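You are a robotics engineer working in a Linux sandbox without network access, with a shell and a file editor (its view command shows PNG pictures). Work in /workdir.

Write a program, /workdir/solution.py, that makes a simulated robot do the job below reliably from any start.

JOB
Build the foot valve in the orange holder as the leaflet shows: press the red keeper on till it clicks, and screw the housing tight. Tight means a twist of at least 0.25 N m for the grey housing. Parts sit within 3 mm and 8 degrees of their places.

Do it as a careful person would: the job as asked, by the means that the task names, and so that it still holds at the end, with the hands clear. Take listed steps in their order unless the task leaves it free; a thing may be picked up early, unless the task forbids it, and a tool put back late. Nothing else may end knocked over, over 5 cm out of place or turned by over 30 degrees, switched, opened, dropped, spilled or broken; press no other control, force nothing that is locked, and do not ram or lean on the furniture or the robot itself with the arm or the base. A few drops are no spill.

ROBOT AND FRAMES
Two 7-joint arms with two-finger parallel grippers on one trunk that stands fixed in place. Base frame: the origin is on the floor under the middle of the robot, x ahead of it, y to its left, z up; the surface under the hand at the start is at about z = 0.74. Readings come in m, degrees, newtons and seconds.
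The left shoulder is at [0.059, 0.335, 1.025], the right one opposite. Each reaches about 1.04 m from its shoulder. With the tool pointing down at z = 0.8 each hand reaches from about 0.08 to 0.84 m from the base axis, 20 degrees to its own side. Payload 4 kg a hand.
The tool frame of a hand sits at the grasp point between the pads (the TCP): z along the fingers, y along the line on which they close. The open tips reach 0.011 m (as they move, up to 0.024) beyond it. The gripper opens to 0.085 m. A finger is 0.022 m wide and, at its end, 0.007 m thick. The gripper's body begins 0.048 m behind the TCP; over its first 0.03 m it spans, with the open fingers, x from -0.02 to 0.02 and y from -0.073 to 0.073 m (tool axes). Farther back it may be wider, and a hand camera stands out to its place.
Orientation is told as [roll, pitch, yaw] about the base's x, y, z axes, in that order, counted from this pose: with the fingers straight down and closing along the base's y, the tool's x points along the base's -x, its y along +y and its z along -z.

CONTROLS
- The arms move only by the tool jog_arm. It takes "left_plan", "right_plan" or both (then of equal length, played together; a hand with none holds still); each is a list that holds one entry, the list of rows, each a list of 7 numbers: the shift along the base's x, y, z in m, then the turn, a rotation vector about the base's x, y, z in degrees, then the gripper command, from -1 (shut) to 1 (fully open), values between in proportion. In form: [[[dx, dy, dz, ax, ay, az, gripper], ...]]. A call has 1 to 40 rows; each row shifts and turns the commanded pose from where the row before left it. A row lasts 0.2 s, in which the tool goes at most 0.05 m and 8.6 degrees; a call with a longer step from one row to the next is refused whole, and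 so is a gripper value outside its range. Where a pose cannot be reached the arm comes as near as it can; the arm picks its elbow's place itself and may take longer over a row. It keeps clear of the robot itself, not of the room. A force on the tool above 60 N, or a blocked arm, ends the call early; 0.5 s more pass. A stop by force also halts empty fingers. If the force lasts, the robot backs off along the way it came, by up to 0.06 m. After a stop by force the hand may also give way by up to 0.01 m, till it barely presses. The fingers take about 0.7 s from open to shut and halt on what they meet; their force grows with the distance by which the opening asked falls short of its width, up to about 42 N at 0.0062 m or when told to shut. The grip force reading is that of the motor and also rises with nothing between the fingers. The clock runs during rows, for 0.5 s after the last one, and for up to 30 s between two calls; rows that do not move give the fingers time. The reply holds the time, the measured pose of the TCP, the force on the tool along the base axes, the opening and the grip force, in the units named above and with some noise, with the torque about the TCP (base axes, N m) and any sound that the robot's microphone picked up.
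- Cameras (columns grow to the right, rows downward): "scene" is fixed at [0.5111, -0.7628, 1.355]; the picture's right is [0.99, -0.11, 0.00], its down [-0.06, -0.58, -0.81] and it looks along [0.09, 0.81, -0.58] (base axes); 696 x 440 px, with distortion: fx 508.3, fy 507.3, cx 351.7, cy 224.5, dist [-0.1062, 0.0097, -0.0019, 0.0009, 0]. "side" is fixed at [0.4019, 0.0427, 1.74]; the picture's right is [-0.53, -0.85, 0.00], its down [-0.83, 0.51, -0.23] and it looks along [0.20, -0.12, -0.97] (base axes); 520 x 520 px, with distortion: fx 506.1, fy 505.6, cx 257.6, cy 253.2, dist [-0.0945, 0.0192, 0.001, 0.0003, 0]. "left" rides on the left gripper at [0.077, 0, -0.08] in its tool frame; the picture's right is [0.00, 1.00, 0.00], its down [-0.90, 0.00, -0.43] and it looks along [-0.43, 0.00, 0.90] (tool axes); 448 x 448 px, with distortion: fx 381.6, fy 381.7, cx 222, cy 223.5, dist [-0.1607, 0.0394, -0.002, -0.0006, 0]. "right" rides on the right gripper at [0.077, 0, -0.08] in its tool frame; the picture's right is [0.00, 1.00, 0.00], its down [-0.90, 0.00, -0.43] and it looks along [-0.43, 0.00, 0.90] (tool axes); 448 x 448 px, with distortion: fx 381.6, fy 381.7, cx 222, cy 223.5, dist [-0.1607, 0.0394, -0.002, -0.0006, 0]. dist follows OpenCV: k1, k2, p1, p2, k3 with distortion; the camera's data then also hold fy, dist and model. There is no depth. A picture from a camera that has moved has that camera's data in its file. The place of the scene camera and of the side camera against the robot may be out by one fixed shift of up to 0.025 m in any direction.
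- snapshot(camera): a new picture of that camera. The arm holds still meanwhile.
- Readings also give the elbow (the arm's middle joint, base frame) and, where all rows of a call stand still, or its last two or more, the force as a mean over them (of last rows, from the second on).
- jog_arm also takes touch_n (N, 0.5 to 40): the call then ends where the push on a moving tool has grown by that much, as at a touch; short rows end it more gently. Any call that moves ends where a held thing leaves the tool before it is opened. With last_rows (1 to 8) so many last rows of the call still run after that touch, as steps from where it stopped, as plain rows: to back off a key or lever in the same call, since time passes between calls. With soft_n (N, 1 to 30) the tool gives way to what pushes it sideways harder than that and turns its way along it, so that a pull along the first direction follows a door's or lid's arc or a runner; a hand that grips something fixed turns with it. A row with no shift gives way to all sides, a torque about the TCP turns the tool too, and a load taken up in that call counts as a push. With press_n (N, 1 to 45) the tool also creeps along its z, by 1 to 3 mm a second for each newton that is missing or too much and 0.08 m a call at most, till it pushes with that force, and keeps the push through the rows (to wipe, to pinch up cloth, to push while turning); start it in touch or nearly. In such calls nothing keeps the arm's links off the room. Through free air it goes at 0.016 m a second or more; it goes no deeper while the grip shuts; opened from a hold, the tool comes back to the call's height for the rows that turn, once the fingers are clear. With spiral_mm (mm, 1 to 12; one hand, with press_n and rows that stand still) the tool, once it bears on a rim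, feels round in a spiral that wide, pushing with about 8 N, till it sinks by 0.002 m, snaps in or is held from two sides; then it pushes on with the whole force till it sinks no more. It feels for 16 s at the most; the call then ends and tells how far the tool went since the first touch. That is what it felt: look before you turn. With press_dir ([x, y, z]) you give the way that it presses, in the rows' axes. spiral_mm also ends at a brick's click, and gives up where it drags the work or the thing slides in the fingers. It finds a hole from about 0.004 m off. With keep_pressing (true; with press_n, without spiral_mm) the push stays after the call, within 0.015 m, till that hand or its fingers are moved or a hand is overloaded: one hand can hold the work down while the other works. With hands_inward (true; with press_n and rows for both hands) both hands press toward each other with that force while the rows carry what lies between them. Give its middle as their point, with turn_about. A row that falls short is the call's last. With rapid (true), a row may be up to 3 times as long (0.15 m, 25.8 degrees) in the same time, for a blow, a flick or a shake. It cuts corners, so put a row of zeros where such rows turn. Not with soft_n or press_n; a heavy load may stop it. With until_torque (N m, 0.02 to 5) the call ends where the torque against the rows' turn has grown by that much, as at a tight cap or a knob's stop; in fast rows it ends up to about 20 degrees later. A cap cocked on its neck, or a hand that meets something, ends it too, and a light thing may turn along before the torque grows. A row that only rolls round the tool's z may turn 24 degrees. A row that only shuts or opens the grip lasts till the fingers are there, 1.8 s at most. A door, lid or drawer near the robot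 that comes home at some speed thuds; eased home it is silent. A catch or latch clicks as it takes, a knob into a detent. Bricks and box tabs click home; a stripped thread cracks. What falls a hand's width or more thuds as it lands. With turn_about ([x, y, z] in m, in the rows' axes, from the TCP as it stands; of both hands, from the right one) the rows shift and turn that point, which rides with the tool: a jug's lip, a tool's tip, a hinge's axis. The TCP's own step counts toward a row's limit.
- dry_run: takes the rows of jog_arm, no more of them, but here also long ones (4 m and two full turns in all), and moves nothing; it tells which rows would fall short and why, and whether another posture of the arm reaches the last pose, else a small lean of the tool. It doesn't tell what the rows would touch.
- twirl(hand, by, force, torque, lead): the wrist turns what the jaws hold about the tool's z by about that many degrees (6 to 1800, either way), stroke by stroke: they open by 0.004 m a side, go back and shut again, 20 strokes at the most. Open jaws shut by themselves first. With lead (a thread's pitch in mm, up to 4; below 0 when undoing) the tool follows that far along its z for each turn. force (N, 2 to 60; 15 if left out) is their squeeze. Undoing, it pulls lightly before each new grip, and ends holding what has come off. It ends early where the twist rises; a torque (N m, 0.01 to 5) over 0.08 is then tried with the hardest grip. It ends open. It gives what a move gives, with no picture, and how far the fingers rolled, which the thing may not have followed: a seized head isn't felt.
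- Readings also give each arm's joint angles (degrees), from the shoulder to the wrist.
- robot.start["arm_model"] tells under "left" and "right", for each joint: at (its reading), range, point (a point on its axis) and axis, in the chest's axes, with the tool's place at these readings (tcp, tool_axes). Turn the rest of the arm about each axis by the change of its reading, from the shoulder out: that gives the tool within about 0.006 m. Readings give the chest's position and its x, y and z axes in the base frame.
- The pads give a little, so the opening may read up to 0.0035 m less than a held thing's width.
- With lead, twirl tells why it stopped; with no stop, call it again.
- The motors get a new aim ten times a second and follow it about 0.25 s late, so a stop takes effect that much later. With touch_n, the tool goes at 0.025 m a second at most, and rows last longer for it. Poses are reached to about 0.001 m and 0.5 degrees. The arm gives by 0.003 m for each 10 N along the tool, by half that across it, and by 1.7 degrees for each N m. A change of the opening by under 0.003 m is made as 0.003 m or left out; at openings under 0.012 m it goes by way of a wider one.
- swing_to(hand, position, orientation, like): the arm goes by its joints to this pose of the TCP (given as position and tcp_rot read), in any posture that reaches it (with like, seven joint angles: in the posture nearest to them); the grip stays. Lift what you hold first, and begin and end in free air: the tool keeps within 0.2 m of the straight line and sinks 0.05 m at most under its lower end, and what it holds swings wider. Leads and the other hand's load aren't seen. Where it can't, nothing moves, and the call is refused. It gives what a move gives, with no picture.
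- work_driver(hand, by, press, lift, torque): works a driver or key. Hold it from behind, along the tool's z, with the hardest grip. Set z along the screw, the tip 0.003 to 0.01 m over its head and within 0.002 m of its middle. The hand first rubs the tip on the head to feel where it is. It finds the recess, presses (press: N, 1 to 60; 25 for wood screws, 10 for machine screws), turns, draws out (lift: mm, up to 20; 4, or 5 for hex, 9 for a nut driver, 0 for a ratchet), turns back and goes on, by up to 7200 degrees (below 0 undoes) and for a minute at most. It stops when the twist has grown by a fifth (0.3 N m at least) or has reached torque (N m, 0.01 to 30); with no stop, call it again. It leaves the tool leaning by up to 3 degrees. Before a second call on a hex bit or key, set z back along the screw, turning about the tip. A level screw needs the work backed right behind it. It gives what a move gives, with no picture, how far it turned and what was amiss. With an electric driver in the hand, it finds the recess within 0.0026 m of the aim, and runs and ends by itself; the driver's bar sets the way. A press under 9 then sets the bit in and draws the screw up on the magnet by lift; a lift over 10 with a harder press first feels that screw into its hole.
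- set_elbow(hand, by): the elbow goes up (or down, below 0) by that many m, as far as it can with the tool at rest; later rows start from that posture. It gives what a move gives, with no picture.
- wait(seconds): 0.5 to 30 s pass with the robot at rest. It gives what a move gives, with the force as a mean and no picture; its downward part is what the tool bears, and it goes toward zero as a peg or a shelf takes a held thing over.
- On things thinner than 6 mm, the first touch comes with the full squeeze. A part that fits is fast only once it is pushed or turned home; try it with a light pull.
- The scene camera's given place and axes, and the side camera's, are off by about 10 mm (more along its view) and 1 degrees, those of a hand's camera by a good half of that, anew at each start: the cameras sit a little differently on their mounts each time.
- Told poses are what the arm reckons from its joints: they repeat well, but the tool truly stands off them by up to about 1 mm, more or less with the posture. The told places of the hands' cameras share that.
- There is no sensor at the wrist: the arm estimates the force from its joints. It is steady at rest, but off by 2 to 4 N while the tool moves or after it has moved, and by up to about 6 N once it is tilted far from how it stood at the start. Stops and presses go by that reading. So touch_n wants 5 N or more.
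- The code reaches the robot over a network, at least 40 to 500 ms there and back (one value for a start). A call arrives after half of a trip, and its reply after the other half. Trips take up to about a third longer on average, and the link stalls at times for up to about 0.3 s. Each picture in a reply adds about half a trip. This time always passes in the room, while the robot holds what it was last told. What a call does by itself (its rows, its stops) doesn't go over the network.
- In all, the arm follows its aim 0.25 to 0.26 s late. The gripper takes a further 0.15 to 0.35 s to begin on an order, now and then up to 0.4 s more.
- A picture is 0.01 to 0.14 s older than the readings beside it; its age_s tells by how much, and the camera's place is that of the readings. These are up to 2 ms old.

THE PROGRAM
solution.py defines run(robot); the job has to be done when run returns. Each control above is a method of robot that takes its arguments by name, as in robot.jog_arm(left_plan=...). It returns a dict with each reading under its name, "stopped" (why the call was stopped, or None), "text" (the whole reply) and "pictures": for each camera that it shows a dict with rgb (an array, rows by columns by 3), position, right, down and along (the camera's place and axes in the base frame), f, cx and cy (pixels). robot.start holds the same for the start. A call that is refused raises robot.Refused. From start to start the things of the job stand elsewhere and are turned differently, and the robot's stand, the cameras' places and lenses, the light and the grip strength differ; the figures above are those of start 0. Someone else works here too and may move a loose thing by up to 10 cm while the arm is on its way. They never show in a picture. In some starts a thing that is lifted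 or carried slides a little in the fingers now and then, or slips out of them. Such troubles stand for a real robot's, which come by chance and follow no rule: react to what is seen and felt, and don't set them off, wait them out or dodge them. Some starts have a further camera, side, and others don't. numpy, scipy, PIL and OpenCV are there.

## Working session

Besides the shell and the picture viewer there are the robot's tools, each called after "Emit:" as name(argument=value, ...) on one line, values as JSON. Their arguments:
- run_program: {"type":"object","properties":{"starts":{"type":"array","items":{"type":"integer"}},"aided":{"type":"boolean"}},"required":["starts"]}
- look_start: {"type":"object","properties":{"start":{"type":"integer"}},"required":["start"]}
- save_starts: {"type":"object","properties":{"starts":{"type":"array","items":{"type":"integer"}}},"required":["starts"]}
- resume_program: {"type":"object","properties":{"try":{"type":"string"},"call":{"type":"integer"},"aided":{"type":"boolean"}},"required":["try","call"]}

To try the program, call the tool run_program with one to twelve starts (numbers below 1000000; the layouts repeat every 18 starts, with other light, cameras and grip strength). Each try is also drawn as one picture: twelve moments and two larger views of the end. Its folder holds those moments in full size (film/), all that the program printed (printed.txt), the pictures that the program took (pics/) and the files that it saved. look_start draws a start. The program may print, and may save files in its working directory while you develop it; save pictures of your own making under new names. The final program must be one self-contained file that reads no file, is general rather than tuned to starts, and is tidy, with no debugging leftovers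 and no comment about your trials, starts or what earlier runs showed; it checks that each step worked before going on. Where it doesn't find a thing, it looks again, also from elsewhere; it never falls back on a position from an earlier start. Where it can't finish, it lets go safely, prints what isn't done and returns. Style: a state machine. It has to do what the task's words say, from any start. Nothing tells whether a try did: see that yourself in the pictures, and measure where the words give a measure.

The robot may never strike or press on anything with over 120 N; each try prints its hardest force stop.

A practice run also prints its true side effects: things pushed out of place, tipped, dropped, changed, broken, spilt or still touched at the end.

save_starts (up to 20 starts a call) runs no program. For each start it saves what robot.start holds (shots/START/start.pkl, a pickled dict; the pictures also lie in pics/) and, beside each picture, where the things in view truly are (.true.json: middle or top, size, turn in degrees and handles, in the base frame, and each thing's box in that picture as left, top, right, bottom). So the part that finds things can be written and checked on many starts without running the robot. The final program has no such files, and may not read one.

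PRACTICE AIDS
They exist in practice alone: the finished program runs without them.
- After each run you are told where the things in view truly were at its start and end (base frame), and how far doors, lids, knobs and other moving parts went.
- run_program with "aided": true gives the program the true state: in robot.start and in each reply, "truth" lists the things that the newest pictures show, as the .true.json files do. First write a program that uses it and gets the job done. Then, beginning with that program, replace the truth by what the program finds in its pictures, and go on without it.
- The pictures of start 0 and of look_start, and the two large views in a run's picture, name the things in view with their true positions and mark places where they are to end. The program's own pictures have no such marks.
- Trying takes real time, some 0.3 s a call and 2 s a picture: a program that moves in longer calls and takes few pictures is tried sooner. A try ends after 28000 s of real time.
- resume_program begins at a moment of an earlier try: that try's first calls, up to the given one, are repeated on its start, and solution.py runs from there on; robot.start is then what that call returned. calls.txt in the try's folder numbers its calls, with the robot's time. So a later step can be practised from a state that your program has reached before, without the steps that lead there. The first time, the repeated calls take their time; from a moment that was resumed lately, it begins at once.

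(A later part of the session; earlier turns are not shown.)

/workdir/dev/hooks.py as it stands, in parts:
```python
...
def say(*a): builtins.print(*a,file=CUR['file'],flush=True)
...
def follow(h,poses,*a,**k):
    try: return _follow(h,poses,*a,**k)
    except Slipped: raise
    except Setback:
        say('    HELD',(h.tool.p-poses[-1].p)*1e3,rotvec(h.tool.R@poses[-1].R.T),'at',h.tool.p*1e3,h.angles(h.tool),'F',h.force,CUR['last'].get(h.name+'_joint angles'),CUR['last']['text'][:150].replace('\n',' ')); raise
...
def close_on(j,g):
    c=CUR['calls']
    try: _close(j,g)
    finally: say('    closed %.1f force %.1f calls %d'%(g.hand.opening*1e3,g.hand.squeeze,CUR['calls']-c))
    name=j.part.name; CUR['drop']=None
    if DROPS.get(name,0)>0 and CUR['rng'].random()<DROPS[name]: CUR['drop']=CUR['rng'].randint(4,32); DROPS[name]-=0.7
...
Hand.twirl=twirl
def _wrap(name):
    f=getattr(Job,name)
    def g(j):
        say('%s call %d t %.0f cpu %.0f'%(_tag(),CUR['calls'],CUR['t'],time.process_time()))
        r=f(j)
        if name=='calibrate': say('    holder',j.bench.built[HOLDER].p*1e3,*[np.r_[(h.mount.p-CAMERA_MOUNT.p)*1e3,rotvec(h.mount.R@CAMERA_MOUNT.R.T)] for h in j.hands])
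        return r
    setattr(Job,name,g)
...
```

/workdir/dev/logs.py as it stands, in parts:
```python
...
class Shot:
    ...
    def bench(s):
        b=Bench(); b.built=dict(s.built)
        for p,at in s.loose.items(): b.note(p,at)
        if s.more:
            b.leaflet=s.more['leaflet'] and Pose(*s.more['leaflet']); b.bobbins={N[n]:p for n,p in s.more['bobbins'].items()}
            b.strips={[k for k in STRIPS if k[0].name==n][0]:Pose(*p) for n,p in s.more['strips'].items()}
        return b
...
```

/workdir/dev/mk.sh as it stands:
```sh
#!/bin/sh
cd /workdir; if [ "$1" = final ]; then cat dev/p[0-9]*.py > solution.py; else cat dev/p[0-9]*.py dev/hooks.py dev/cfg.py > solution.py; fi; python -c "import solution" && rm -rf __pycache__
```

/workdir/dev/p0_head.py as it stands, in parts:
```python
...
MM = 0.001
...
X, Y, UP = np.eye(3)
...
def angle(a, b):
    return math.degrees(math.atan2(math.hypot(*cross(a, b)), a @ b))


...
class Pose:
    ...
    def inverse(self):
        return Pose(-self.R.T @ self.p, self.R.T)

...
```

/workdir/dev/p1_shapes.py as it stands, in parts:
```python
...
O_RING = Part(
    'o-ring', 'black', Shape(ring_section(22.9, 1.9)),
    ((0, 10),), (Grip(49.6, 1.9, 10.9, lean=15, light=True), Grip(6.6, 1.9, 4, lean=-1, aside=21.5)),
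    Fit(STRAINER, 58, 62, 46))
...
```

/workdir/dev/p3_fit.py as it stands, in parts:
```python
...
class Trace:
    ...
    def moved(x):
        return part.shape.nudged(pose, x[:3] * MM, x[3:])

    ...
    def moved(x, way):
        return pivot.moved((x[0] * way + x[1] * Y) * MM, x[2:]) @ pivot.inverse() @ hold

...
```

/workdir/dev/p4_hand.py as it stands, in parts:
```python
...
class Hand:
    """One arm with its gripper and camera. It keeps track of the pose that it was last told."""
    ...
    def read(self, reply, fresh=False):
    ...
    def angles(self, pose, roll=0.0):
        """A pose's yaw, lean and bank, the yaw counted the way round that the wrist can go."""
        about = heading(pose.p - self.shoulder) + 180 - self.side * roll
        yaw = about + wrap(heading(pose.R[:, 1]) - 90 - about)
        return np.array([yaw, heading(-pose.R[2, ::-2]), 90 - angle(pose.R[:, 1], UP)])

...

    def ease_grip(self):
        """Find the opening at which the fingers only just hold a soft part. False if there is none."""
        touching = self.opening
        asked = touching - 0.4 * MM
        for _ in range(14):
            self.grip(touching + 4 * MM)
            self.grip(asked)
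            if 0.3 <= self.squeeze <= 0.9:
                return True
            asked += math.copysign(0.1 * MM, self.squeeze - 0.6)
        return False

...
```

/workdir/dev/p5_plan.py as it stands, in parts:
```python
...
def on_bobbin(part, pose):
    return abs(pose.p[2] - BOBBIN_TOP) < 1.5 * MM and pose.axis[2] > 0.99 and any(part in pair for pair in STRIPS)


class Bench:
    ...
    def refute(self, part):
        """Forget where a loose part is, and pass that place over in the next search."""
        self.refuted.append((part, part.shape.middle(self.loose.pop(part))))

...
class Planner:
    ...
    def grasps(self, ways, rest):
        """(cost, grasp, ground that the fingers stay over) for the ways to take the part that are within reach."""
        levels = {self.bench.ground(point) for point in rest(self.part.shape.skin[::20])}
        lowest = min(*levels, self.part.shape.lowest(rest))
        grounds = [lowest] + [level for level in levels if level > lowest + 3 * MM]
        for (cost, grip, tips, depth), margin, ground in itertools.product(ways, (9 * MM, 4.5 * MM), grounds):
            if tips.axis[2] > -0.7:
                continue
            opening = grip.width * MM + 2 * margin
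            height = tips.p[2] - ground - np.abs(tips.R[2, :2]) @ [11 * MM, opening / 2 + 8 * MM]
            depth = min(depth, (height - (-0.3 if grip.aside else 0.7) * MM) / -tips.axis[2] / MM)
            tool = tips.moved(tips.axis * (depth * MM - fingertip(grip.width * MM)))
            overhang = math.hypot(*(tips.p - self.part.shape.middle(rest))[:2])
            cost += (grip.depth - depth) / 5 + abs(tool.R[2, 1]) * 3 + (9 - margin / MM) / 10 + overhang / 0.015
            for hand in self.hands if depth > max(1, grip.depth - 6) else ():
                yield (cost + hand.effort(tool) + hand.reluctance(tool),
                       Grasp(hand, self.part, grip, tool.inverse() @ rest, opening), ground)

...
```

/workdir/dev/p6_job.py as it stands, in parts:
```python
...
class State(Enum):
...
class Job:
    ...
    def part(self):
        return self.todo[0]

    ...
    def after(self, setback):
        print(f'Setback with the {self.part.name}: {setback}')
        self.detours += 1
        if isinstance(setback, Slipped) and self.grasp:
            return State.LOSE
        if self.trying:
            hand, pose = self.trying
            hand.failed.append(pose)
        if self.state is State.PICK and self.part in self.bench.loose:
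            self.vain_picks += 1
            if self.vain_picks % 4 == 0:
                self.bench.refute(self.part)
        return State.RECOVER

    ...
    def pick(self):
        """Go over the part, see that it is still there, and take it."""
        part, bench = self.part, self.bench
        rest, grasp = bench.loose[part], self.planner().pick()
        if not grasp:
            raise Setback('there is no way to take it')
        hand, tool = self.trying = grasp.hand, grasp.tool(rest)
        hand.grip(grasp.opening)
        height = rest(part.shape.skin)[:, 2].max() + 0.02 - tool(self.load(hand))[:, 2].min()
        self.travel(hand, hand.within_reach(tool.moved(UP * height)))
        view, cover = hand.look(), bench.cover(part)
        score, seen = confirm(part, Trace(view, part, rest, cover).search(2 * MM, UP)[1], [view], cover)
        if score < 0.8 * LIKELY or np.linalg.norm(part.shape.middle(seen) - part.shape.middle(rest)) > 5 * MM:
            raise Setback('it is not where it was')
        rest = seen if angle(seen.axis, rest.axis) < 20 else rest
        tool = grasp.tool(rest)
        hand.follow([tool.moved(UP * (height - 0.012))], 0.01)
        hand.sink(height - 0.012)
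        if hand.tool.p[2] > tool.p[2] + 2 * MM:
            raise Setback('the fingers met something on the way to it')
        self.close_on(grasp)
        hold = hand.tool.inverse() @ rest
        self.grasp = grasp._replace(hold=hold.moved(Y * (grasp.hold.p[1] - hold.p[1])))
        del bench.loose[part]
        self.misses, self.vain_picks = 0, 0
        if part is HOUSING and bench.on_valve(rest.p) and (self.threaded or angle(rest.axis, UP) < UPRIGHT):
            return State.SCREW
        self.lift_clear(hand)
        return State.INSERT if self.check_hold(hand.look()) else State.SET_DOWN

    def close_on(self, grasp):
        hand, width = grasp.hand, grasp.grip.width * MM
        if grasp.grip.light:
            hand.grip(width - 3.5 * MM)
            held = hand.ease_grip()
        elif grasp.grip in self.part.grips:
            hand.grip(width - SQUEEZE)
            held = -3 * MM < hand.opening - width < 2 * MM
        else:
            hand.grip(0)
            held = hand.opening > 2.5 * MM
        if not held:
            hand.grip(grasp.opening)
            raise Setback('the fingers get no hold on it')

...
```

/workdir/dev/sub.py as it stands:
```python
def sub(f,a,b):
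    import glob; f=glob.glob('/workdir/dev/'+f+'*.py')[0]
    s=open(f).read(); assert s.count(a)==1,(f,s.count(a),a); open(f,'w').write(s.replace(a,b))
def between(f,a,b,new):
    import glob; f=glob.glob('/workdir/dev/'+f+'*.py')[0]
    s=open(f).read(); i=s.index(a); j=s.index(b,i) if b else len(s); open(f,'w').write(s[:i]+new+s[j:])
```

Emit:
run_program(starts=[242,235,237,238], aided=true)

```text
start 242: the program crashed; ended at 60 s after 39 calls; force stops 0; side effects: none; picture: runs/036_start242/film.png
truly, at the start (base frame, m): blue strainer middle [0.576, 0.031, 0.769], turned 48.0 degrees; stemmed seat middle [0.578, 0.368, 0.764], turned 45.0 degrees; rubber disc middle [0.676, 0.31, 0.761], turned -101.0 degrees; brass flange middle [0.703, 0.048, 0.764], turned -93.0 degrees; steel spring middle [0.652, -0.051, 0.746], turned 88.0 degrees; black o-ring middle [0.69, 0.384, 0.761], turned -101.0 degrees; red keeper middle [0.698, -0.062, 0.764], turned -93.0 degrees; grey housing middle [0.457, 0.083, 0.766], turned 152.0 degrees; short bobbin strip middle [0.683, 0.347, 0.751], turned -101.0 degrees; long bobbin strip middle [0.7, -0.007, 0.751], turned -93.0 degrees
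truly, at the end (base frame, m): blue strainer middle [0.576, 0.031, 0.769], turned 48.0 degrees; stemmed seat middle [0.578, 0.368, 0.764], turned 45.0 degrees; rubber disc middle [0.676, 0.308, 0.761], turned -101.0 degrees; brass flange middle [0.703, 0.048, 0.764], turned -93.0 degrees; steel spring middle [0.652, -0.051, 0.746], turned 88.0 degrees; black o-ring middle [0.691, 0.388, 0.761], turned -98.0 degrees; red keeper middle [0.698, -0.062, 0.764], turned -93.0 degrees; grey housing middle [0.457, 0.083, 0.766], turned 152.0 degrees; short bobbin strip middle [0.683, 0.345, 0.751], turned -101.0 degrees; foot valve leaflet middle [0.916, 0.121, 0.873], turned -106.0 degrees; long bobbin strip middle [0.7, -0.007, 0.751], turned -93.0 degrees; clipboard middle [0.928, 0.68, 0.749], turned -84.0 degrees
Traceback (most recent call last):
  File "solution.py", line 960, in run
    h.rise(.02)
    ~~~~~~^^^^^
  File "solution.py", line 893, in rise
    self.follow([self.within_reach(self.aim.moved(UP * height))], step)
    ~~~~~~~~~~~^^^^^^^^^^^^^^^^^^^^^^^^^^^^^^^^^^^^^^^^^^^^^^^^^^^^^^^^
  File "solution.py", line 887, in follow
    raise Setback(f'the {self.name} arm was held up')
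<run_path>.Setback: the left arm was held up

start 235: the program ran to its end; ended at 465 s after 363 calls; force stops 0; side effects: none; picture: runs/036_start235/film.png
truly, at the start (base frame, m): blue strainer middle [0.39, -0.079, 0.769], turned 180.0 degrees; stemmed seat middle [0.686, -0.154, 0.764], turned -43.0 degrees; rubber disc middle [0.549, 0.13, 0.761], turned -76.0 degrees; brass flange middle [0.608, -0.124, 0.764], turned -106.0 degrees; steel spring middle [0.457, -0.271, 0.747], turned 78.0 degrees; black o-ring middle [0.532, 0.203, 0.761], turned -76.0 degrees; red keeper middle [0.578, -0.23, 0.764], turned -106.0 degrees; grey housing middle [0.41, -0.375, 0.766], turned -41.0 degrees; short bobbin strip middle [0.541, 0.166, 0.751], turned -76.0 degrees; foot valve leaflet middle [0.83, -0.041, 0.873], turned -92.0 degrees; long bobbin strip middle [0.593, -0.177, 0.751], turned -106.0 degrees
truly, at the end (base frame, m): blue strainer middle [0.39, -0.079, 0.769], turned 180.0 degrees; stemmed seat middle [0.686, -0.154, 0.764], turned -43.0 degrees; rubber disc middle [0.548, 0.144, 0.761], turned -78.0 degrees; brass flange middle [0.608, -0.124, 0.764], turned -106.0 degrees; steel spring middle [0.457, -0.271, 0.747], turned 78.0 degrees; black o-ring middle [0.53, 0.216, 0.761], turned -90.0 degrees; red keeper middle [0.578, -0.23, 0.764], turned -106.0 degrees; grey housing middle [0.41, -0.375, 0.766], turned -41.0 degrees; short bobbin strip middle [0.54, 0.18, 0.751], turned -77.0 degrees; foot valve leaflet middle [0.83, -0.041, 0.873], turned -92.0 degrees; long bobbin strip middle [0.593, -0.177, 0.751], turned -106.0 degrees; clipboard middle [0.828, 0.48, 0.749], turned -84.0 degrees

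start 237: the program ran to its end; ended at 467 s after 363 calls; force stops 0; side effects: none; picture: runs/036_start237/film.png
truly, at the start (base frame, m): blue strainer middle [0.586, 0.196, 0.769], turned -28.0 degrees; stemmed seat middle [0.503, -0.214, 0.764], turned 127.0 degrees; rubber disc middle [0.694, 0.212, 0.761], turned -93.0 degrees; brass flange middle [0.65, -0.085, 0.764], turned -127.0 degrees; steel spring middle [0.615, -0.278, 0.747], turned 53.0 degrees; black o-ring middle [0.698, 0.287, 0.761], turned -93.0 degrees; red keeper middle [0.584, -0.173, 0.764], turned -127.0 degrees; grey housing middle [0.442, -0.075, 0.766], turned -173.0 degrees; long bobbin strip middle [0.617, -0.129, 0.751], turned -127.0 degrees; short bobbin strip middle [0.696, 0.25, 0.751], turned -93.0 degrees
truly, at the end (base frame, m): blue strainer middle [0.586, 0.196, 0.769], turned -28.0 degrees; stemmed seat middle [0.503, -0.214, 0.764], turned 127.0 degrees; rubber disc middle [0.694, 0.196, 0.761], turned -92.0 degrees; brass flange middle [0.65, -0.085, 0.764], turned -127.0 degrees; steel spring middle [0.615, -0.278, 0.747], turned 53.0 degrees; black o-ring middle [0.697, 0.27, 0.761], turned -91.0 degrees; red keeper middle [0.584, -0.173, 0.764], turned -127.0 degrees; grey housing middle [0.442, -0.075, 0.766], turned -173.0 degrees; short bobbin strip middle [0.696, 0.233, 0.751], turned -92.0 degrees; foot valve leaflet middle [0.86, 0.003, 0.873], turned -92.0 degrees; long bobbin strip middle [0.617, -0.129, 0.751], turned -127.0 degrees; clipboard middle [0.878, 0.58, 0.749], turned -84.0 degrees

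start 238: the program crashed; ended at 217 s after 135 calls; force stops 0; side effects: none; picture: runs/036_start238/film.png
truly, at the start (base frame, m): blue strainer middle [0.732, -0.026, 0.769], turned -24.0 degrees; stemmed seat middle [0.573, -0.444, 0.764], turned -112.0 degrees; rubber disc middle [0.646, 0.075, 0.761], turned -80.0 degrees; brass flange middle [0.673, -0.202, 0.764], turned -96.0 degrees; steel spring middle [0.568, 0.091, 0.747], turned 66.0 degrees; black o-ring middle [0.633, 0.149, 0.761], turned -80.0 degrees; red keeper middle [0.662, -0.312, 0.764], turned -96.0 degrees; grey housing middle [0.398, -0.164, 0.766], turned 64.0 degrees; short bobbin strip middle [0.64, 0.112, 0.751], turned -80.0 degrees; long bobbin strip middle [0.667, -0.257, 0.751], turned -96.0 degrees; foot valve leaflet middle [0.932, 0.059, 0.873], turned -106.0 degrees
truly, at the end (base frame, m): blue strainer middle [0.732, -0.026, 0.769], turned -24.0 degrees; stemmed seat middle [0.573, -0.444, 0.764], turned -112.0 degrees; rubber disc middle [0.647, 0.072, 0.761], turned -80.0 degrees; brass flange middle [0.673, -0.202, 0.764], turned -96.0 degrees; steel spring middle [0.568, 0.091, 0.747], turned 66.0 degrees; black o-ring middle [0.633, 0.147, 0.762], turned -90.0 degrees; red keeper middle [0.662, -0.312, 0.764], turned -96.0 degrees; grey housing middle [0.398, -0.164, 0.766], turned 64.0 degrees; short bobbin strip middle [0.64, 0.109, 0.751], turned -80.0 degrees; foot valve leaflet middle [0.932, 0.059, 0.873], turned -106.0 degrees; long bobbin strip middle [0.667, -0.257, 0.751], turned -96.0 degrees
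Traceback (most recent call last):
  File "solution.py", line 960, in run
    h.rise(.02)
    ~~~~~~^^^^^
  File "solution.py", line 893, in rise
    self.follow([self.within_reach(self.aim.moved(UP * height))], step)
    ~~~~~~~~~~~^^^^^^^^^^^^^^^^^^^^^^^^^^^^^^^^^^^^^^^^^^^^^^^^^^^^^^^^
  File "solution.py", line 887, in follow
    raise Setback(f'the {self.name} arm was held up')
<run_path>.Setback: the left arm was held up
```

```bash
cd /workdir; for f in runs/036*/ring.txt; do echo $f; sort -k5,5n $f | cut -c7-; done
```

```text
runs/036_start235/ring.txt
48.0 7.5 d -0.8 open +0.0 f 1.0 0.3 after +0.0 0.6 slid -0 tilt 0
48.8 7.6 d -0.8 open +0.0 f 1.0 2.0 after +0.0 1.3 slid 2 tilt 1
49.6 10.4 d -0.8 open +0.0 f 1.6 2.2 after -0.4 0.5 slid 2 tilt 0
48.0 6.3 d -0.4 open +0.0 f 0.7 0.7 after +0.0 0.6 slid -1 tilt 0
48.4 8.4 d -0.4 open +0.0 f 0.9 1.4 after +0.0 0.4 slid 2 tilt 0
49.6 10.6 d -0.4 open +0.0 f 2.0 1.4 after -0.4 1.1 slid 1 tilt 10
48.0 7.5 d -0.2 open +0.0 f 0.9 1.3 after +0.0 0.8 slid -1 tilt 0
48.0 7.6 d -0.2 open +0.0 f 0.6 0.4 after +0.0 1.5 slid 0 tilt 0
49.6 11.0 d -0.2 open +0.0 f 0.2 0.1 after +0.0 0.0 slid 15 tilt 0
48.0 6.0 d 0.0 open +0.0 f 0.8 0.5 after +0.0 0.3 slid 0 tilt 0
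48.4 5.7 d 0.0 open +0.4 f 0.1 0.2 after +0.4 0.1 slid 15 tilt 0
49.6 10.1 d 0.0 open +0.4 f 0.1 0.1 after +0.4 0.1 slid 15 tilt 0
48.0 6.3 d 0.2 open +0.8 f 0.1 0.1 after +0.8 0.0 slid 15 tilt 0
48.0 6.5 d 0.2 open +0.8 f 0.2 0.0 after +0.8 0.0 slid 14 tilt 0
49.2 10.2 d 0.2 open +0.4 f 0.0 0.1 after +0.4 0.0 slid 15 tilt 0
48.0 6.4 d 0.4 open +0.8 f 0.0 0.0 after +0.8 0.0 slid 15 tilt 0
48.0 7.3 d 0.4 open +0.8 f 0.0 0.1 after +0.8 0.0 slid 15 tilt 0
49.6 10.4 d 0.4 open +0.4 f 0.1 0.0 after +0.4 0.0 slid 15 tilt 0
48.0 6.7 d 0.6 open +0.8 f 0.1 0.0 after +0.8 0.2 slid 15 tilt 0
48.0 7.0 d 0.6 open +0.8 f 0.0 0.0 after +0.8 0.1 slid 15 tilt 0
49.2 7.2 d 0.6 open +0.4 f 0.0 0.1 after +0.4 0.2 slid 15 tilt 0
48.0 7.1 d 0.8 open +0.8 f 0.1 0.0 after +0.8 0.0 slid 14 tilt 0
48.0 8.0 d 0.8 open +0.8 f 0.0 0.0 after +0.8 0.0 slid 14 tilt 0
49.6 10.4 d 0.8 open +1.2 f 0.1 0.1 after +1.2 0.0 slid 15 tilt 0
48.0 7.3 d 1.0 open +0.8 f 0.0 0.0 after +0.8 0.0 slid 15 tilt 0
48.0 7.3 d 1.0 open +0.8 f 0.0 0.0 after +0.8 0.0 slid 15 tilt 0
48.8 6.3 d 1.0 open +1.6 f 0.1 0.1 after +1.6 0.2 slid 14 tilt 0
48.0 7.0 d 1.2 open +0.8 f 0.0 0.0 after +0.8 0.1 slid 15 tilt 0
48.0 7.2 d 1.2 open +0.8 f 0.1 0.1 after +0.8 0.1 slid 15 tilt 0
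49.6 10.8 d 1.2 open +1.2 f 0.1 0.0 after +1.2 0.1 slid 15 tilt 0
runs/036_start237/ring.txt
48.1 5.8 d -0.8 open +0.0 f 0.5 0.4 after +0.0 0.4 slid -1 tilt 0
48.1 5.9 d -0.8 open +0.0 f 0.9 0.3 after +0.0 0.4 slid -0 tilt 0
48.5 5.6 d -0.8 open +0.0 f 1.1 1.2 after +0.0 0.6 slid 3 tilt 0
48.1 4.7 d -0.4 open +0.0 f 0.2 0.5 after +0.0 0.6 slid -0 tilt 0
48.1 4.7 d -0.4 open +0.0 f 0.5 0.9 after +0.0 0.4 slid -0 tilt 0
48.1 5.6 d -0.4 open +0.0 f 0.4 0.4 after +0.0 0.4 slid 1 tilt 0
48.1 4.9 d -0.2 open +0.0 f 0.5 0.7 after +0.0 0.8 slid -0 tilt 0
48.1 5.7 d -0.2 open +0.0 f 0.6 0.8 after +0.0 0.8 slid -0 tilt 0
48.1 5.9 d -0.2 open +0.0 f 0.4 0.6 after +0.0 0.5 slid -0 tilt 0
48.1 4.6 d 0.0 open +0.0 f 0.6 0.7 after +0.0 0.1 slid -0 tilt 0
48.1 5.2 d 0.0 open +0.0 f 0.4 0.6 after +0.0 0.8 slid 0 tilt 0
48.1 5.6 d 0.0 open +0.0 f 0.3 0.4 after +0.0 0.1 slid -0 tilt 0
48.1 5.0 d 0.2 open +0.7 f 0.0 0.0 after +0.7 0.0 slid 15 tilt 0
48.1 5.0 d 0.2 open +0.7 f 0.0 0.0 after +0.7 0.1 slid 15 tilt 0
48.1 5.5 d 0.2 open +0.7 f 0.1 0.1 after +0.7 0.0 slid 15 tilt 0
48.1 4.6 d 0.4 open +0.7 f 0.0 0.0 after +0.7 0.0 slid 14 tilt 0
48.1 5.3 d 0.4 open +0.7 f 0.1 0.1 after +0.7 0.0 slid 15 tilt 0
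48.1 5.3 d 0.4 open +0.7 f 0.1 0.1 after +0.7 0.1 slid 15 tilt 0
48.1 5.8 d 0.6 open +0.7 f 0.0 0.0 after +0.7 0.1 slid 15 tilt 0
48.1 5.8 d 0.6 open +0.7 f 0.0 0.2 after +0.7 0.1 slid 15 tilt 0
48.1 6.1 d 0.6 open +0.7 f 0.1 0.2 after +0.7 0.1 slid 15 tilt 0
48.1 5.5 d 0.8 open +0.7 f 0.1 0.1 after +0.7 0.1 slid 15 tilt 0
48.1 5.6 d 0.8 open +0.7 f 0.0 0.1 after +0.7 0.0 slid 15 tilt 0
48.1 6.3 d 0.8 open +0.7 f 0.0 0.1 after +0.7 0.0 slid 15 tilt 0
48.1 5.2 d 1.0 open +0.7 f 0.1 0.1 after +0.7 0.1 slid 15 tilt 0
48.1 5.7 d 1.0 open +0.7 f 0.1 0.1 after +0.7 0.0 slid 15 tilt 0
48.1 6.1 d 1.0 open +0.7 f 0.1 0.0 after +0.7 0.0 slid 15 tilt 0
48.1 5.6 d 1.2 open +0.7 f 0.0 0.0 after +0.7 0.0 slid 15 tilt 0
48.1 5.6 d 1.2 open +0.7 f 0.0 0.1 after +0.7 0.0 slid 15 tilt 0
48.1 5.6 d 1.2 open +0.7 f 0.0 0.1 after +0.7 0.1 slid 15 tilt 0
runs/036_start238/ring.txt
48.4 7.8 d -0.8 open +0.0 f 1.7 1.7 after -0.5 0.6 slid 15 tilt 0
49.6 15.3 d -0.8 open +0.0 f 2.6 2.8 after -0.9 0.3 slid 5 tilt 1
49.6 15.6 d -0.4 open +0.0 f 0.1 0.0 after +0.0 0.0 slid 6 tilt 0
49.3 16.0 d -0.2 open +0.0 f 0.1 0.1 after +0.0 0.1 slid 7 tilt 0
49.3 15.5 d 0.0 open +0.3 f 0.1 0.1 after +0.3 0.0 slid 8 tilt 1
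48.7 11.5 d 0.2 open +0.6 f 0.0 0.1 after +0.6 0.0 slid 15 tilt 0
49.3 15.7 d 0.4 open +1.1 f 0.1 0.1 after +1.1 0.0 slid 15 tilt 0
48.7 12.2 d 0.6 open +1.4 f 0.1 0.1 after +1.4 0.0 slid 15 tilt 0
49.3 15.6 d 0.8 open +1.1 f 0.0 0.0 after +1.1 0.0 slid 15 tilt 0
48.4 8.3 d 1.0 open +1.7 f 0.0 0.1 after +1.7 0.1 slid 15 tilt 0
49.3 15.4 d 1.2 open +1.1 f 0.1 0.0 after +1.1 0.0 slid 14 tilt 0
runs/036_start242/ring.txt
49.6 16.0 d -0.8 open +0.0 f 2.7 3.0 after -0.8 0.7 slid 3 tilt 0
49.6 16.6 d -0.4 open +0.0 f 0.1 0.0 after +0.0 0.1 slid 6 tilt 0
49.1 12.3 d 0.0 open +0.5 f 0.1 0.1 after +0.5 0.0 slid 15 tilt 0
```

```bash
cd /workdir; cat > /tmp/e.py <<'E'
exec(open('dev/sub.py').read())
sub('p4','''    def ease_grip(self):''','''    def feel_narrowest(self, poses, opening):
        """Pinch a part that is not quite round from each of the poses, and then from where it is narrowest."""
        def pinch(pose):
            self.grip(opening + 10 * MM)
            self.follow([pose], 0.01)
            self.grip(opening)
            return self.opening, self.squeeze

        pinch(min(poses, key=pinch) if len(poses) > 1 else poses[0])

    def ease_grip(self):''')
sub('p4',"if 0.3 <= self.squeeze <= 0.9:","if 0.3 <= self.squeeze <= 1.0:")
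sub('p6','''    def close_on(self, grasp):
        hand, width = grasp.hand, grasp.grip.width * MM
        if grasp.grip.light:
            hand.grip(width - 3.5 * MM)
''','''    def close_on(self, grasp):
        """Shut the fingers on the part. A light grip only lasts across a part's narrowest width."""
        hand, width, rest = grasp.hand, grasp.grip.width * MM, self.bench.loose[self.part]
        if grasp.grip.light:
            spins = range(-15, 15, 5) if on_bobbin(self.part, rest) else (0,)
            hand.feel_narrowest([rest.moved(0, UP * spin) @ rest.inverse() @ hand.aim for spin in spins],
                                width - 3.5 * MM)
''')
sub('p6','''        if isinstance(setback, Slipped) and self.grasp:
            return State.LOSE
        if self.trying:
            hand, pose = self.trying
            hand.failed.append(pose)
''','''        slipped = isinstance(setback, Slipped) and self.grasp
        if self.trying and (self.state is State.PICK or not slipped):
            hand, pose = self.trying
            hand.failed.append(pose)
''')
sub('p6','''                self.bench.refute(self.part)
        return State.RECOVER''','''                self.bench.refute(self.part)
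        return State.LOSE if slipped else State.RECOVER''')
sub('p5','''            for hand in self.hands if depth >''','''            cost += 10 * (grip.light and not on_bobbin(self.part, rest))
            for hand in self.hands if depth >''')
sub('p6',"        rest = seen if angle(seen.axis, rest.axis) < 20 else rest\n","        rest = bench.loose[part] = seen if angle(seen.axis, rest.axis) < 20 else rest\n")
s=open('dev/hooks.py').read()
s=s.replace("def _wrap(name):","""_grip=Hand.grip
def grip(h,o):
    _grip(h,o)
    if CUR['job'].todo and CUR['job'].part is O_RING and .044<o<.0505: say('      grip %.1f %.1f %.1f yaw %.0f'%(o*1e3,h.opening*1e3,h.squeeze,h.angles(h.tool)[0]))
Hand.grip=grip
def _wrap(name):""")
open('dev/hooks.py','w').write(s)
E
python /tmp/e.py; cat > dev/cfg.py <<'E'
DROPS0={'o-ring':.9}; SEED=0; STRAY0={}; SHALLOW=False
E
sh dev/mk.sh; cat dev/chain.py | head -40; cat dev/mc.py | head -50
```

```text
exec(open('dev/lib.py').read())
import time
np.set_printoptions(precision=2,suppress=True,linewidth=160)
exec(open('dev/layouts.py').read().split("if __name__")[0])
K=pickle.load(open('dev/known.pkl','rb'))
class Rb: pass
def bench_of(s):
    T=LAY[s]; b=Bench(); b.built[HOLDER]=Pose([*H[str(s)],PLATE_TOP])
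    for k in K:
        if k%18==s: b.leaflet=Pose(*K[k][1])
    for part in PARTS:
        t=[t for n,t in T.items() if n.endswith(part.name)][0]
        lv=t['foot_top_z'][0]; lv=min([TABLE,STRIP_TOP,BOBBIN_TOP],key=lambda l:abs(l-lv))
        b.note(part,part.shape.resting(np.array(t['centre']),lv,t['tilt']%180,t['yaw']+30*part.keyed+90*(part is SPRING)))
    r=Rb(); r.start=pickle.load(open(f'shots/{s}/start.pkl','rb')); hs=[Hand(r,n) for n in('left','right')]
    for h in hs: h.aim=h.home; h.roll=0
    return b,hs
def chain(b,hs,part,most=6):
    out=[]
    for k in range(most):
        t0=time.time(); P=Planner(b,hs,part); g=P.pick()
        if not g: out.append('NO PLAN'); return False,out
        tool=g.tool(b.loose[part]); c,f=P.fitting(g); kind='fit'
        if not f: c,f=P.setting_down(g); kind='down'
        if not f: out.append('NO DOWN'); return False,out
        at=f@g.hold; A=lambda p:'/'.join('%.0f'%a for a in g.hand.angles(p)[1:][np.abs(g.hand.angles(p)[1:])>.9]) or '0'
        out.append('%s%.0f%s %s>%s %s'%(g.hand.name[0],g.grip.width,'' if g.grip in part.grips else '*',A(tool),A(f),kind if kind=='fit' else 't%.0f+%.0f'%(angle(at.axis,UP),(part.shape.lowest(at)-TABLE)*1e3))+' (%.0fs)'%(time.time()-t0))
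        if kind=='fit': return True,out
        tilt=min(part.rests,key=lambda r:abs(r[0]-angle(at.axis,UP))/r[1])[0]
        b.note(part,part.shape.resting(part.shape.middle(at),TABLE if part is not O_RING else BOBBIN_TOP,tilt,heading(at.axis)))
    return False,out
if __name__=='__main__':
  for s in (list(map(int,sys.argv[1:])) or range(18)):
    b,hs=bench_of(s); line=[]
    for part in PARTS:
        ok,out=chain(b,hs,part); line.append(part.name[:4]+' '+', '.join(out))
        b.built[part]=b.place_of(part,part.fit.home); del b.loose[part]
    print(s,' | '.join(line).replace(' fit','').replace(' (0s)','').replace(' (1s)',''),flush=True)
exec(open("dev/chain.py").read().rsplit("\nif __name__",1)[0])
from scipy.spatial import cKDTree
def case(seed,names=None):
    rng=np.random.default_rng(seed); s=int(rng.integers(18)); b,hs=bench_of(s)
    pool=[p for p in PARTS if not names or p.name in names]; part=pool[seed%len(pool)]
    for p in PARTS[:PARTS.index(part)]: b.built[p]=b.place_of(p,p.fit.home); del b.loose[p]
    start=part.shape.middle(b.loose[part]); del b.loose[part]
    origin=start+rng.random()*(b.built[HOLDER].p-start)
    P=np.vstack([at(o.shape.skin) for o,at in b.cover()]+[pose(lattice(size,4*MM)) for pose,size in b.slabs()])
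    P=np.vstack([P,P*[1,1,0]+[0,0,TABLE+.002]]); tree=cKDTree(P)
    tilt=part.rests[rng.integers(len(part.rests))][0]; az=rng.random()*360
    def clear(pl):
        pose=part.shape.resting(pl,TABLE,tilt,az); k=pose(part.shape.skin)
        return pose if tree.query(k)[0].min()>2.2*MM and b.ground(pl)==TABLE and b.before_leaflet(k)>MM else None
    for _ in range(200):
        d=turn(UP,rng.random()*360)@X; pl=origin+d*rng.random()*0.08
        if clear(pl): break
    else: return None
    d=turn(UP,rng.random()*360)@X; far=rng.exponential(0.1); touch=False
    for k in range(int(far/MM)):
        if not clear(pl+d*MM): touch=True; break
        if not(0.36<pl[0] and abs(pl[1])<0.5): break
        pl=pl+d*MM
    b.loose[part]=clear(pl)
    return s,b,hs,part,tilt,pl,touch
if __name__=='__main__':
  names=sys.argv[3].split(',') if len(sys.argv)>3 else None; n=bad=0
  for seed in range(int(sys.argv[1]),int(sys.argv[2])):
    c=case(seed,names)
    if not c: continue
    s,b,hs,part,tilt,pl,touch=c; t0=time.time(); ok,out=chain(b,hs,part,4); n+=1; bad+=not ok
    if not ok or len(out)>2: print(seed,'OK' if ok else 'FAIL','lay',s,part.name,tilt,(pl[:2]*1e3).astype(int),'touch' if touch else '',', '.join(out)[:150],flush=True)
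  print(bad,'of',n)
```

Emit:
run_program(starts=[242,243,244,245,246,247,248,249,250,251], aided=true)

```text
start 242: the program ran to its end; ended at 1130 s after 623 calls; force stops 0; side effects: none; picture: runs/037_start242/film.png
truly, at the start (base frame, m): blue strainer middle [0.576, 0.031, 0.769], turned 48.0 degrees; stemmed seat middle [0.578, 0.368, 0.764], turned 45.0 degrees; rubber disc middle [0.676, 0.31, 0.761], turned -101.0 degrees; brass flange middle [0.703, 0.048, 0.764], turned -93.0 degrees; steel spring middle [0.652, -0.051, 0.746], turned 88.0 degrees; black o-ring middle [0.69, 0.384, 0.761], turned -101.0 degrees; red keeper middle [0.698, -0.062, 0.764], turned -93.0 degrees; grey housing middle [0.457, 0.083, 0.766], turned 152.0 degrees; short bobbin strip middle [0.683, 0.347, 0.751], turned -101.0 degrees; long bobbin strip middle [0.7, -0.007, 0.751], turned -93.0 degrees
truly, at the end (base frame, m): blue strainer middle [0.618, 0.15, 0.779], turned 28.0 degrees; rubber disc middle [0.618, 0.15, 0.816], turned -109.0 degrees; brass flange middle [0.618, 0.15, 0.824], turned -100.0 degrees; steel spring middle [0.619, 0.15, 0.836], turned 66.0 degrees; black o-ring middle [0.618, 0.15, 0.798], turned -94.0 degrees; red keeper middle [0.618, 0.15, 0.85], turned -104.0 degrees; grey housing middle [0.618, 0.15, 0.842], turned -74.0 degrees; short bobbin strip middle [0.684, 0.348, 0.751], turned -100.0 degrees
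The foot valve is built: the keeper has clicked and the housing is tig

start 243: the program ran to its end; ended at 836 s after 464 calls; force stops 0; side effects: none; picture: runs/037_start243/film.png
truly, at the start (base frame, m): blue strainer middle [0.779, -0.117, 0.769], turned -58.0 degrees; stemmed seat middle [0.742, 0.1, 0.764], turned -23.0 degrees; rubber disc middle [0.686, 0.181, 0.761], turned -92.0 degrees; brass flange middle [0.685, -0.05, 0.764], turned -93.0 degrees; steel spring middle [0.624, -0.134, 0.747], turned 41.0 degrees; black o-ring middle [0.689, 0.256, 0.761], turned -92.0 degrees; red keeper middle [0.68, -0.16, 0.764], turned -93.0 degrees; grey housing middle [0.544, -0.353, 0.766], turned -85.0 degrees; long bobbin strip middle [0.682, -0.105, 0.751], turned -93.0 degrees; short bobbin strip middle [0.687, 0.219, 0.751], turned -92.0 degrees
truly, at the end (base frame, m): blue strainer middle [0.618, 0.051, 0.779], turned -30.0 degrees; stemmed seat middle [0.618, 0.05, 0.826], turned -21.0 degrees; rubber disc middle [0.619, 0.05, 0.816], turned -89.0 degrees; brass flange middle [0.619, 0.05, 0.824], turned -89.0 degrees; steel spring middle [0.619, 0.05, 0.836], turned 38.0 degrees; black o-ring middle [0.617, 0.05, 0.798], turned -59.0 degrees; red keeper middle [0.618, 0.05, 0.85], turned -89.0 degrees; grey housing middle [0.618, 0.051, 0.842], turned 141.0 degrees
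The foot valve is built: the keeper has clicked and the housing is tig

start 244: the program ran to its end; ended at 954 s after 470 calls; force stops 0; side effects: none; picture: runs/037_start244/film.png
truly, at the start (base frame, m): blue strainer middle [0.583, 0.335, 0.769], turned -24.0 degrees; stemmed seat middle [0.593, 0.159, 0.764], turned 34.0 degrees; rubber disc middle [0.714, 0.125, 0.761], turned -81.0 degrees; brass flange middle [0.75, -0.101, 0.764], turned -114.0 degrees; steel spring middle [0.751, -0.001, 0.747], turned -30.0 degrees; black o-ring middle [0.702, 0.199, 0.761], turned -81.0 degrees; red keeper middle [0.706, -0.202, 0.764], turned -114.0 degrees; grey housing middle [0.539, -0.112, 0.766], turned -178.0 degrees; short bobbin strip middle [0.708, 0.162, 0.751], turned -81.0 degrees; long bobbin strip middle [0.728, -0.152, 0.751], turned -114.0 degrees
truly, at the end (base frame, m): blue strainer middle [0.618, 0.05, 0.779], turned -30.0 degrees; stemmed seat middle [0.618, 0.049, 0.826], turned 29.0 degrees; rubber disc middle [0.618, 0.049, 0.816], turned -85.0 degrees; brass flange middle [0.618, 0.049, 0.824], turned -113.0 degrees; steel spring middle [0.617, 0.049, 0.836], turned -32.0 degrees; black o-ring middle [0.618, 0.05, 0.798], turned -86.0 degrees; red keeper middle [0.618, 0.049, 0.85], turned -124.0 degrees; grey housing middle [0.618, 0.05, 0.842], turned 47.0 degrees
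The foot valve is built: the keeper has clicked and the housing is tig

start 245: the program ran to its end; ended at 859 s after 401 calls; force stops 0; side effects: none; picture: runs/037_start245/film.png
truly, at the start (base frame, m): blue strainer middle [0.635, 0.33, 0.769], turned -128.0 degrees; stemmed seat middle [0.621, -0.328, 0.764], turned 116.0 degrees; rubber disc middle [0.539, 0.236, 0.761], turned -58.0 degrees; brass flange middle [0.561, -0.115, 0.764], turned -77.0 degrees; steel spring middle [0.605, 0.215, 0.747], turned 19.0 degrees; black o-ring middle [0.499, 0.299, 0.761], turned -58.0 degrees; red keeper middle [0.586, -0.222, 0.764], turned -77.0 degrees; grey housing middle [0.43, -0.134, 0.766], turned 79.0 degrees; long bobbin strip middle [0.574, -0.169, 0.751], turned -77.0 degrees; short bobbin strip middle [0.519, 0.268, 0.751], turned -58.0 degrees; foot valve leaflet middle [0.843, -0.03, 0.873], turned -89.0 degrees
truly, at the end (base frame, m): blue strainer middle [0.568, 0.05, 0.779], turned -152.0 degrees; stemmed seat middle [0.569, 0.05, 0.826], turned 118.0 degrees; rubber disc middle [0.569, 0.05, 0.816], turned -57.0 degrees; brass flange middle [0.569, 0.05, 0.824], turned -77.0 degrees; steel spring middle [0.569, 0.05, 0.836], turned 20.0 degrees; black o-ring middle [0.568, 0.05, 0.798], turned -57.0 degrees; red keeper middle [0.569, 0.05, 0.85], turned -77.0 degrees; grey housing middle [0.568, 0.05, 0.842], turned -69.0 degrees; short bobbin strip middle [0.519, 0.268, 0.751], turned -58.0 degrees
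The foot valve is built: the keeper has clicked and the housing is tig

start 246: the program ran to its end; ended at 863 s after 454 calls; force stops 0; side effects: none; picture: runs/037_start246/film.png
truly, at the start (base frame, m): blue strainer middle [0.432, 0.057, 0.769], turned 11.0 degrees; stemmed seat middle [0.526, 0.181, 0.764], turned -21.0 degrees; rubber disc middle [0.654, 0.226, 0.761], turned -97.0 degrees; brass flange middle [0.645, -0.128, 0.764], turned -103.0 degrees; steel spring middle [0.709, -0.048, 0.747], turned 111.0 degrees; black o-ring middle [0.663, 0.3, 0.761], turned -97.0 degrees; red keeper middle [0.621, -0.235, 0.764], turned -103.0 degrees; grey housing middle [0.697, -0.35, 0.766], turned 176.0 degrees; long bobbin strip middle [0.633, -0.181, 0.751], turned -103.0 degrees; short bobbin strip middle [0.658, 0.263, 0.751], turned -97.0 degrees
truly, at the end (base frame, m): blue strainer middle [0.568, 0.05, 0.779], turned 31.0 degrees; stemmed seat middle [0.568, 0.05, 0.826], turned -26.0 degrees; rubber disc middle [0.569, 0.05, 0.816], turned -101.0 degrees; brass flange middle [0.569, 0.051, 0.824], turned -103.0 degrees; steel spring middle [0.57, 0.05, 0.836], turned 108.0 degrees; black o-ring middle [0.568, 0.051, 0.798], turned -95.0 degrees; red keeper middle [0.568, 0.05, 0.85], turned -106.0 degrees; grey housing middle [0.568, 0.05, 0.842], turned -88.0 degrees; short bobbin strip middle [0.658, 0.263, 0.751], turned -97.0 degrees
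The foot valve is built: the keeper has clicked and the housing is tig

start 247: the program ran to its end; ended at 1342 s after 750 calls; force stops 0; side effects: none; picture: runs/037_start247/film.png
truly, at the start (base frame, m): blue strainer middle [0.39, -0.032, 0.769], turned 90.0 degrees; stemmed seat middle [0.62, -0.02, 0.764], turned 158.0 degrees; rubber disc middle [0.586, 0.128, 0.761], turned -79.0 degrees; brass flange middle [0.598, -0.16, 0.764], turned -71.0 degrees; steel spring middle [0.57, -0.357, 0.747], turned 163.0 degrees; black o-ring middle [0.571, 0.202, 0.761], turned -79.0 degrees; red keeper middle [0.634, -0.264, 0.764], turned -71.0 degrees; grey housing middle [0.444, -0.154, 0.766], turned 78.0 degrees; short bobbin strip middle [0.579, 0.165, 0.751], turned -79.0 degrees; long bobbin strip middle [0.616, -0.212, 0.751], turned -71.0 degrees
truly, at the end (base frame, m): 
Not done: flange, spring, keeper, o-ring, housing

start 248: the program ran to its end; ended at 951 s after 524 calls; force stops 0; side effects: none; picture: runs/037_start248/film.png
truly, at the start (base frame, m): blue strainer middle [0.513, 0.297, 0.769], turned -125.0 degrees; stemmed seat middle [0.75, 0.109, 0.764], turned 78.0 degrees; rubber disc middle [0.712, 0.228, 0.761], turned -93.0 degrees; brass flange middle [0.615, 0.014, 0.764], turned -120.0 degrees; steel spring middle [0.758, 0.054, 0.747], turned -96.0 degrees; black o-ring middle [0.716, 0.303, 0.761], turned -93.0 degrees; red keeper middle [0.559, -0.081, 0.764], turned -120.0 degrees; grey housing middle [0.751, -0.041, 0.766], turned -117.0 degrees; long bobbin strip middle [0.587, -0.033, 0.751], turned -120.0 degrees; short bobbin strip middle [0.714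, 0.266, 0.751], turned -93.0 degrees
truly, at the end (base frame, m): blue strainer middle [0.618, 0.15, 0.779], turned 150.0 degrees; stemmed seat middle [0.618, 0.15, 0.826], turned 81.0 degrees; rubber disc middle [0.619, 0.15, 0.816], turned -106.0 degrees; brass flange middle [0.619, 0.15, 0.824], turned -130.0 degrees; steel spring middle [0.619, 0.151, 0.836], turned -106.0 degrees; black o-ring middle [0.617, 0.15, 0.798], turned -90.0 degrees; red keeper middle [0.618, 0.15, 0.85], turned -138.0 degrees; grey housing middle [0.618, 0.15, 0.842], turned 136.0 degrees
The foot valve is built: the keeper has clicked and the housing is tig

start 249: the program ran to its end; ended at 1273 s after 691 calls; force stops 0; side effects: none; picture: runs/037_start249/film.png
truly, at the start (base frame, m): blue strainer middle [0.502, 0.276, 0.769], turned -74.0 degrees; stemmed seat middle [0.53, -0.021, 0.764], turned 165.0 degrees; rubber disc middle [0.712, 0.159, 0.761], turned -66.0 degrees; brass flange middle [0.608, -0.009, 0.764], turned -92.0 degrees; steel spring middle [0.643, -0.26, 0.747], turned -31.0 degrees; black o-ring middle [0.682, 0.228, 0.761], turned -66.0 degrees; red keeper middle [0.605, -0.119, 0.764], turned -92.0 degrees; grey housing middle [0.75, -0.181, 0.766], turned 124.0 degrees; short bobbin strip middle [0.697, 0.193, 0.751], turned -66.0 degrees; long bobbin strip middle [0.606, -0.064, 0.751], turned -92.0 degrees
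truly, at the end (base frame, m): blue strainer middle [0.618, 0.1, 0.779], turned -90.0 degrees; stemmed seat middle [0.618, 0.1, 0.826], turned 164.0 degrees; rubber disc middle [0.617, 0.1, 0.816], turned -66.0 degrees; brass flange middle [0.617, 0.1, 0.824], turned -90.0 degrees; steel spring middle [0.618, 0.099, 0.836], turned -30.0 degrees; black o-ring middle [0.618, 0.101, 0.798], turned 33.0 degrees; red keeper middle [0.618, 0.1, 0.85], turned -92.0 degrees; grey housing middle [0.618, 0.1, 0.842], turned -71.0 degrees
The foot valve is built: the keeper has clicked and the housing is tig

start 250: the program ran to its end; ended at 989 s after 555 calls; force stops 0; side effects: none; picture: runs/037_start250/film.png
truly, at the start (base frame, m): blue strainer middle [0.484, 0.056, 0.769], turned 69.0 degrees; stemmed seat middle [0.398, -0.154, 0.764], turned -42.0 degrees; rubber disc middle [0.615, 0.187, 0.761], turned -86.0 degrees; brass flange middle [0.668, -0.105, 0.764], turned -90.0 degrees; steel spring middle [0.73, -0.174, 0.747], turned 52.0 degrees; black o-ring middle [0.61, 0.261, 0.761], turned -86.0 degrees; red keeper middle [0.669, -0.215, 0.764], turned -90.0 degrees; grey housing middle [0.49, -0.055, 0.766], turned 77.0 degrees; short bobbin strip middle [0.613, 0.224, 0.751], turned -86.0 degrees; long bobbin strip middle [0.668, -0.16, 0.751], turned -90.0 degrees
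truly, at the end (base frame, m): blue strainer middle [0.618, 0.0, 0.779], turned 90.0 degrees; stemmed seat middle [0.618, 0.0, 0.826], turned -40.0 degrees; rubber disc middle [0.618, 0.0, 0.816], turned -86.0 degrees; brass flange middle [0.618, 0.0, 0.824], turned -89.0 degrees; steel spring middle [0.619, 0.0, 0.836], turned 52.0 degrees; black o-ring middle [0.618, 0.0, 0.798], turned -85.0 degrees; red keeper middle [0.618, 0.0, 0.85], turned -89.0 degrees; grey housing middle [0.618, 0.0, 0.842], turned -131.0 degrees; short bobbin strip middle [0.613, 0.225, 0.751], turned -86.0 degrees
The foot valve is built: the keeper has clicked and the housing is tig

start 251: the program ran to its end; ended at 916 s after 505 calls; force stops 0; side effects: none; picture: runs/037_start251/film.png
truly, at the start (base frame, m): blue strainer middle [0.459, 0.117, 0.769], turned -23.0 degrees; stemmed seat middle [0.725, 0.0, 0.764], turned 36.0 degrees; rubber disc middle [0.61, 0.228, 0.761], turned -98.0 degrees; brass flange middle [0.65, -0.037, 0.764], turned -95.0 degrees; steel spring middle [0.741, 0.084, 0.747], turned 83.0 degrees; black o-ring middle [0.621, 0.303, 0.761], turned -98.0 degrees; red keeper middle [0.641, -0.147, 0.764], turned -95.0 degrees; grey housing middle [0.468, -0.04, 0.766], turned 29.0 degrees; long bobbin strip middle [0.645, -0.092, 0.751], turned -95.0 degrees; short bobbin strip middle [0.616, 0.265, 0.751], turned -98.0 degrees
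truly, at the end (base frame, m): blue strainer middle [0.618, 0.1, 0.779], turned -30.0 degrees; stemmed seat middle [0.618, 0.1, 0.826], turned 30.0 degrees; rubber disc middle [0.618, 0.101, 0.816], turned -104.0 degrees; brass flange middle [0.618, 0.1, 0.824], turned -101.0 degrees; steel spring middle [0.619, 0.099, 0.836], turned 89.0 degrees; black o-ring middle [0.618, 0.101, 0.798], turned -98.0 degrees; red keeper middle [0.618, 0.1, 0.85], turned -84.0 degrees; grey housing middle [0.618, 0.1, 0.842], turned -43.0 degrees; short bobbin strip middle [0.612, 0.264, 0.751], turned -96.0 degrees
The foot valve is built: the keeper has clicked and the housing is tig
```

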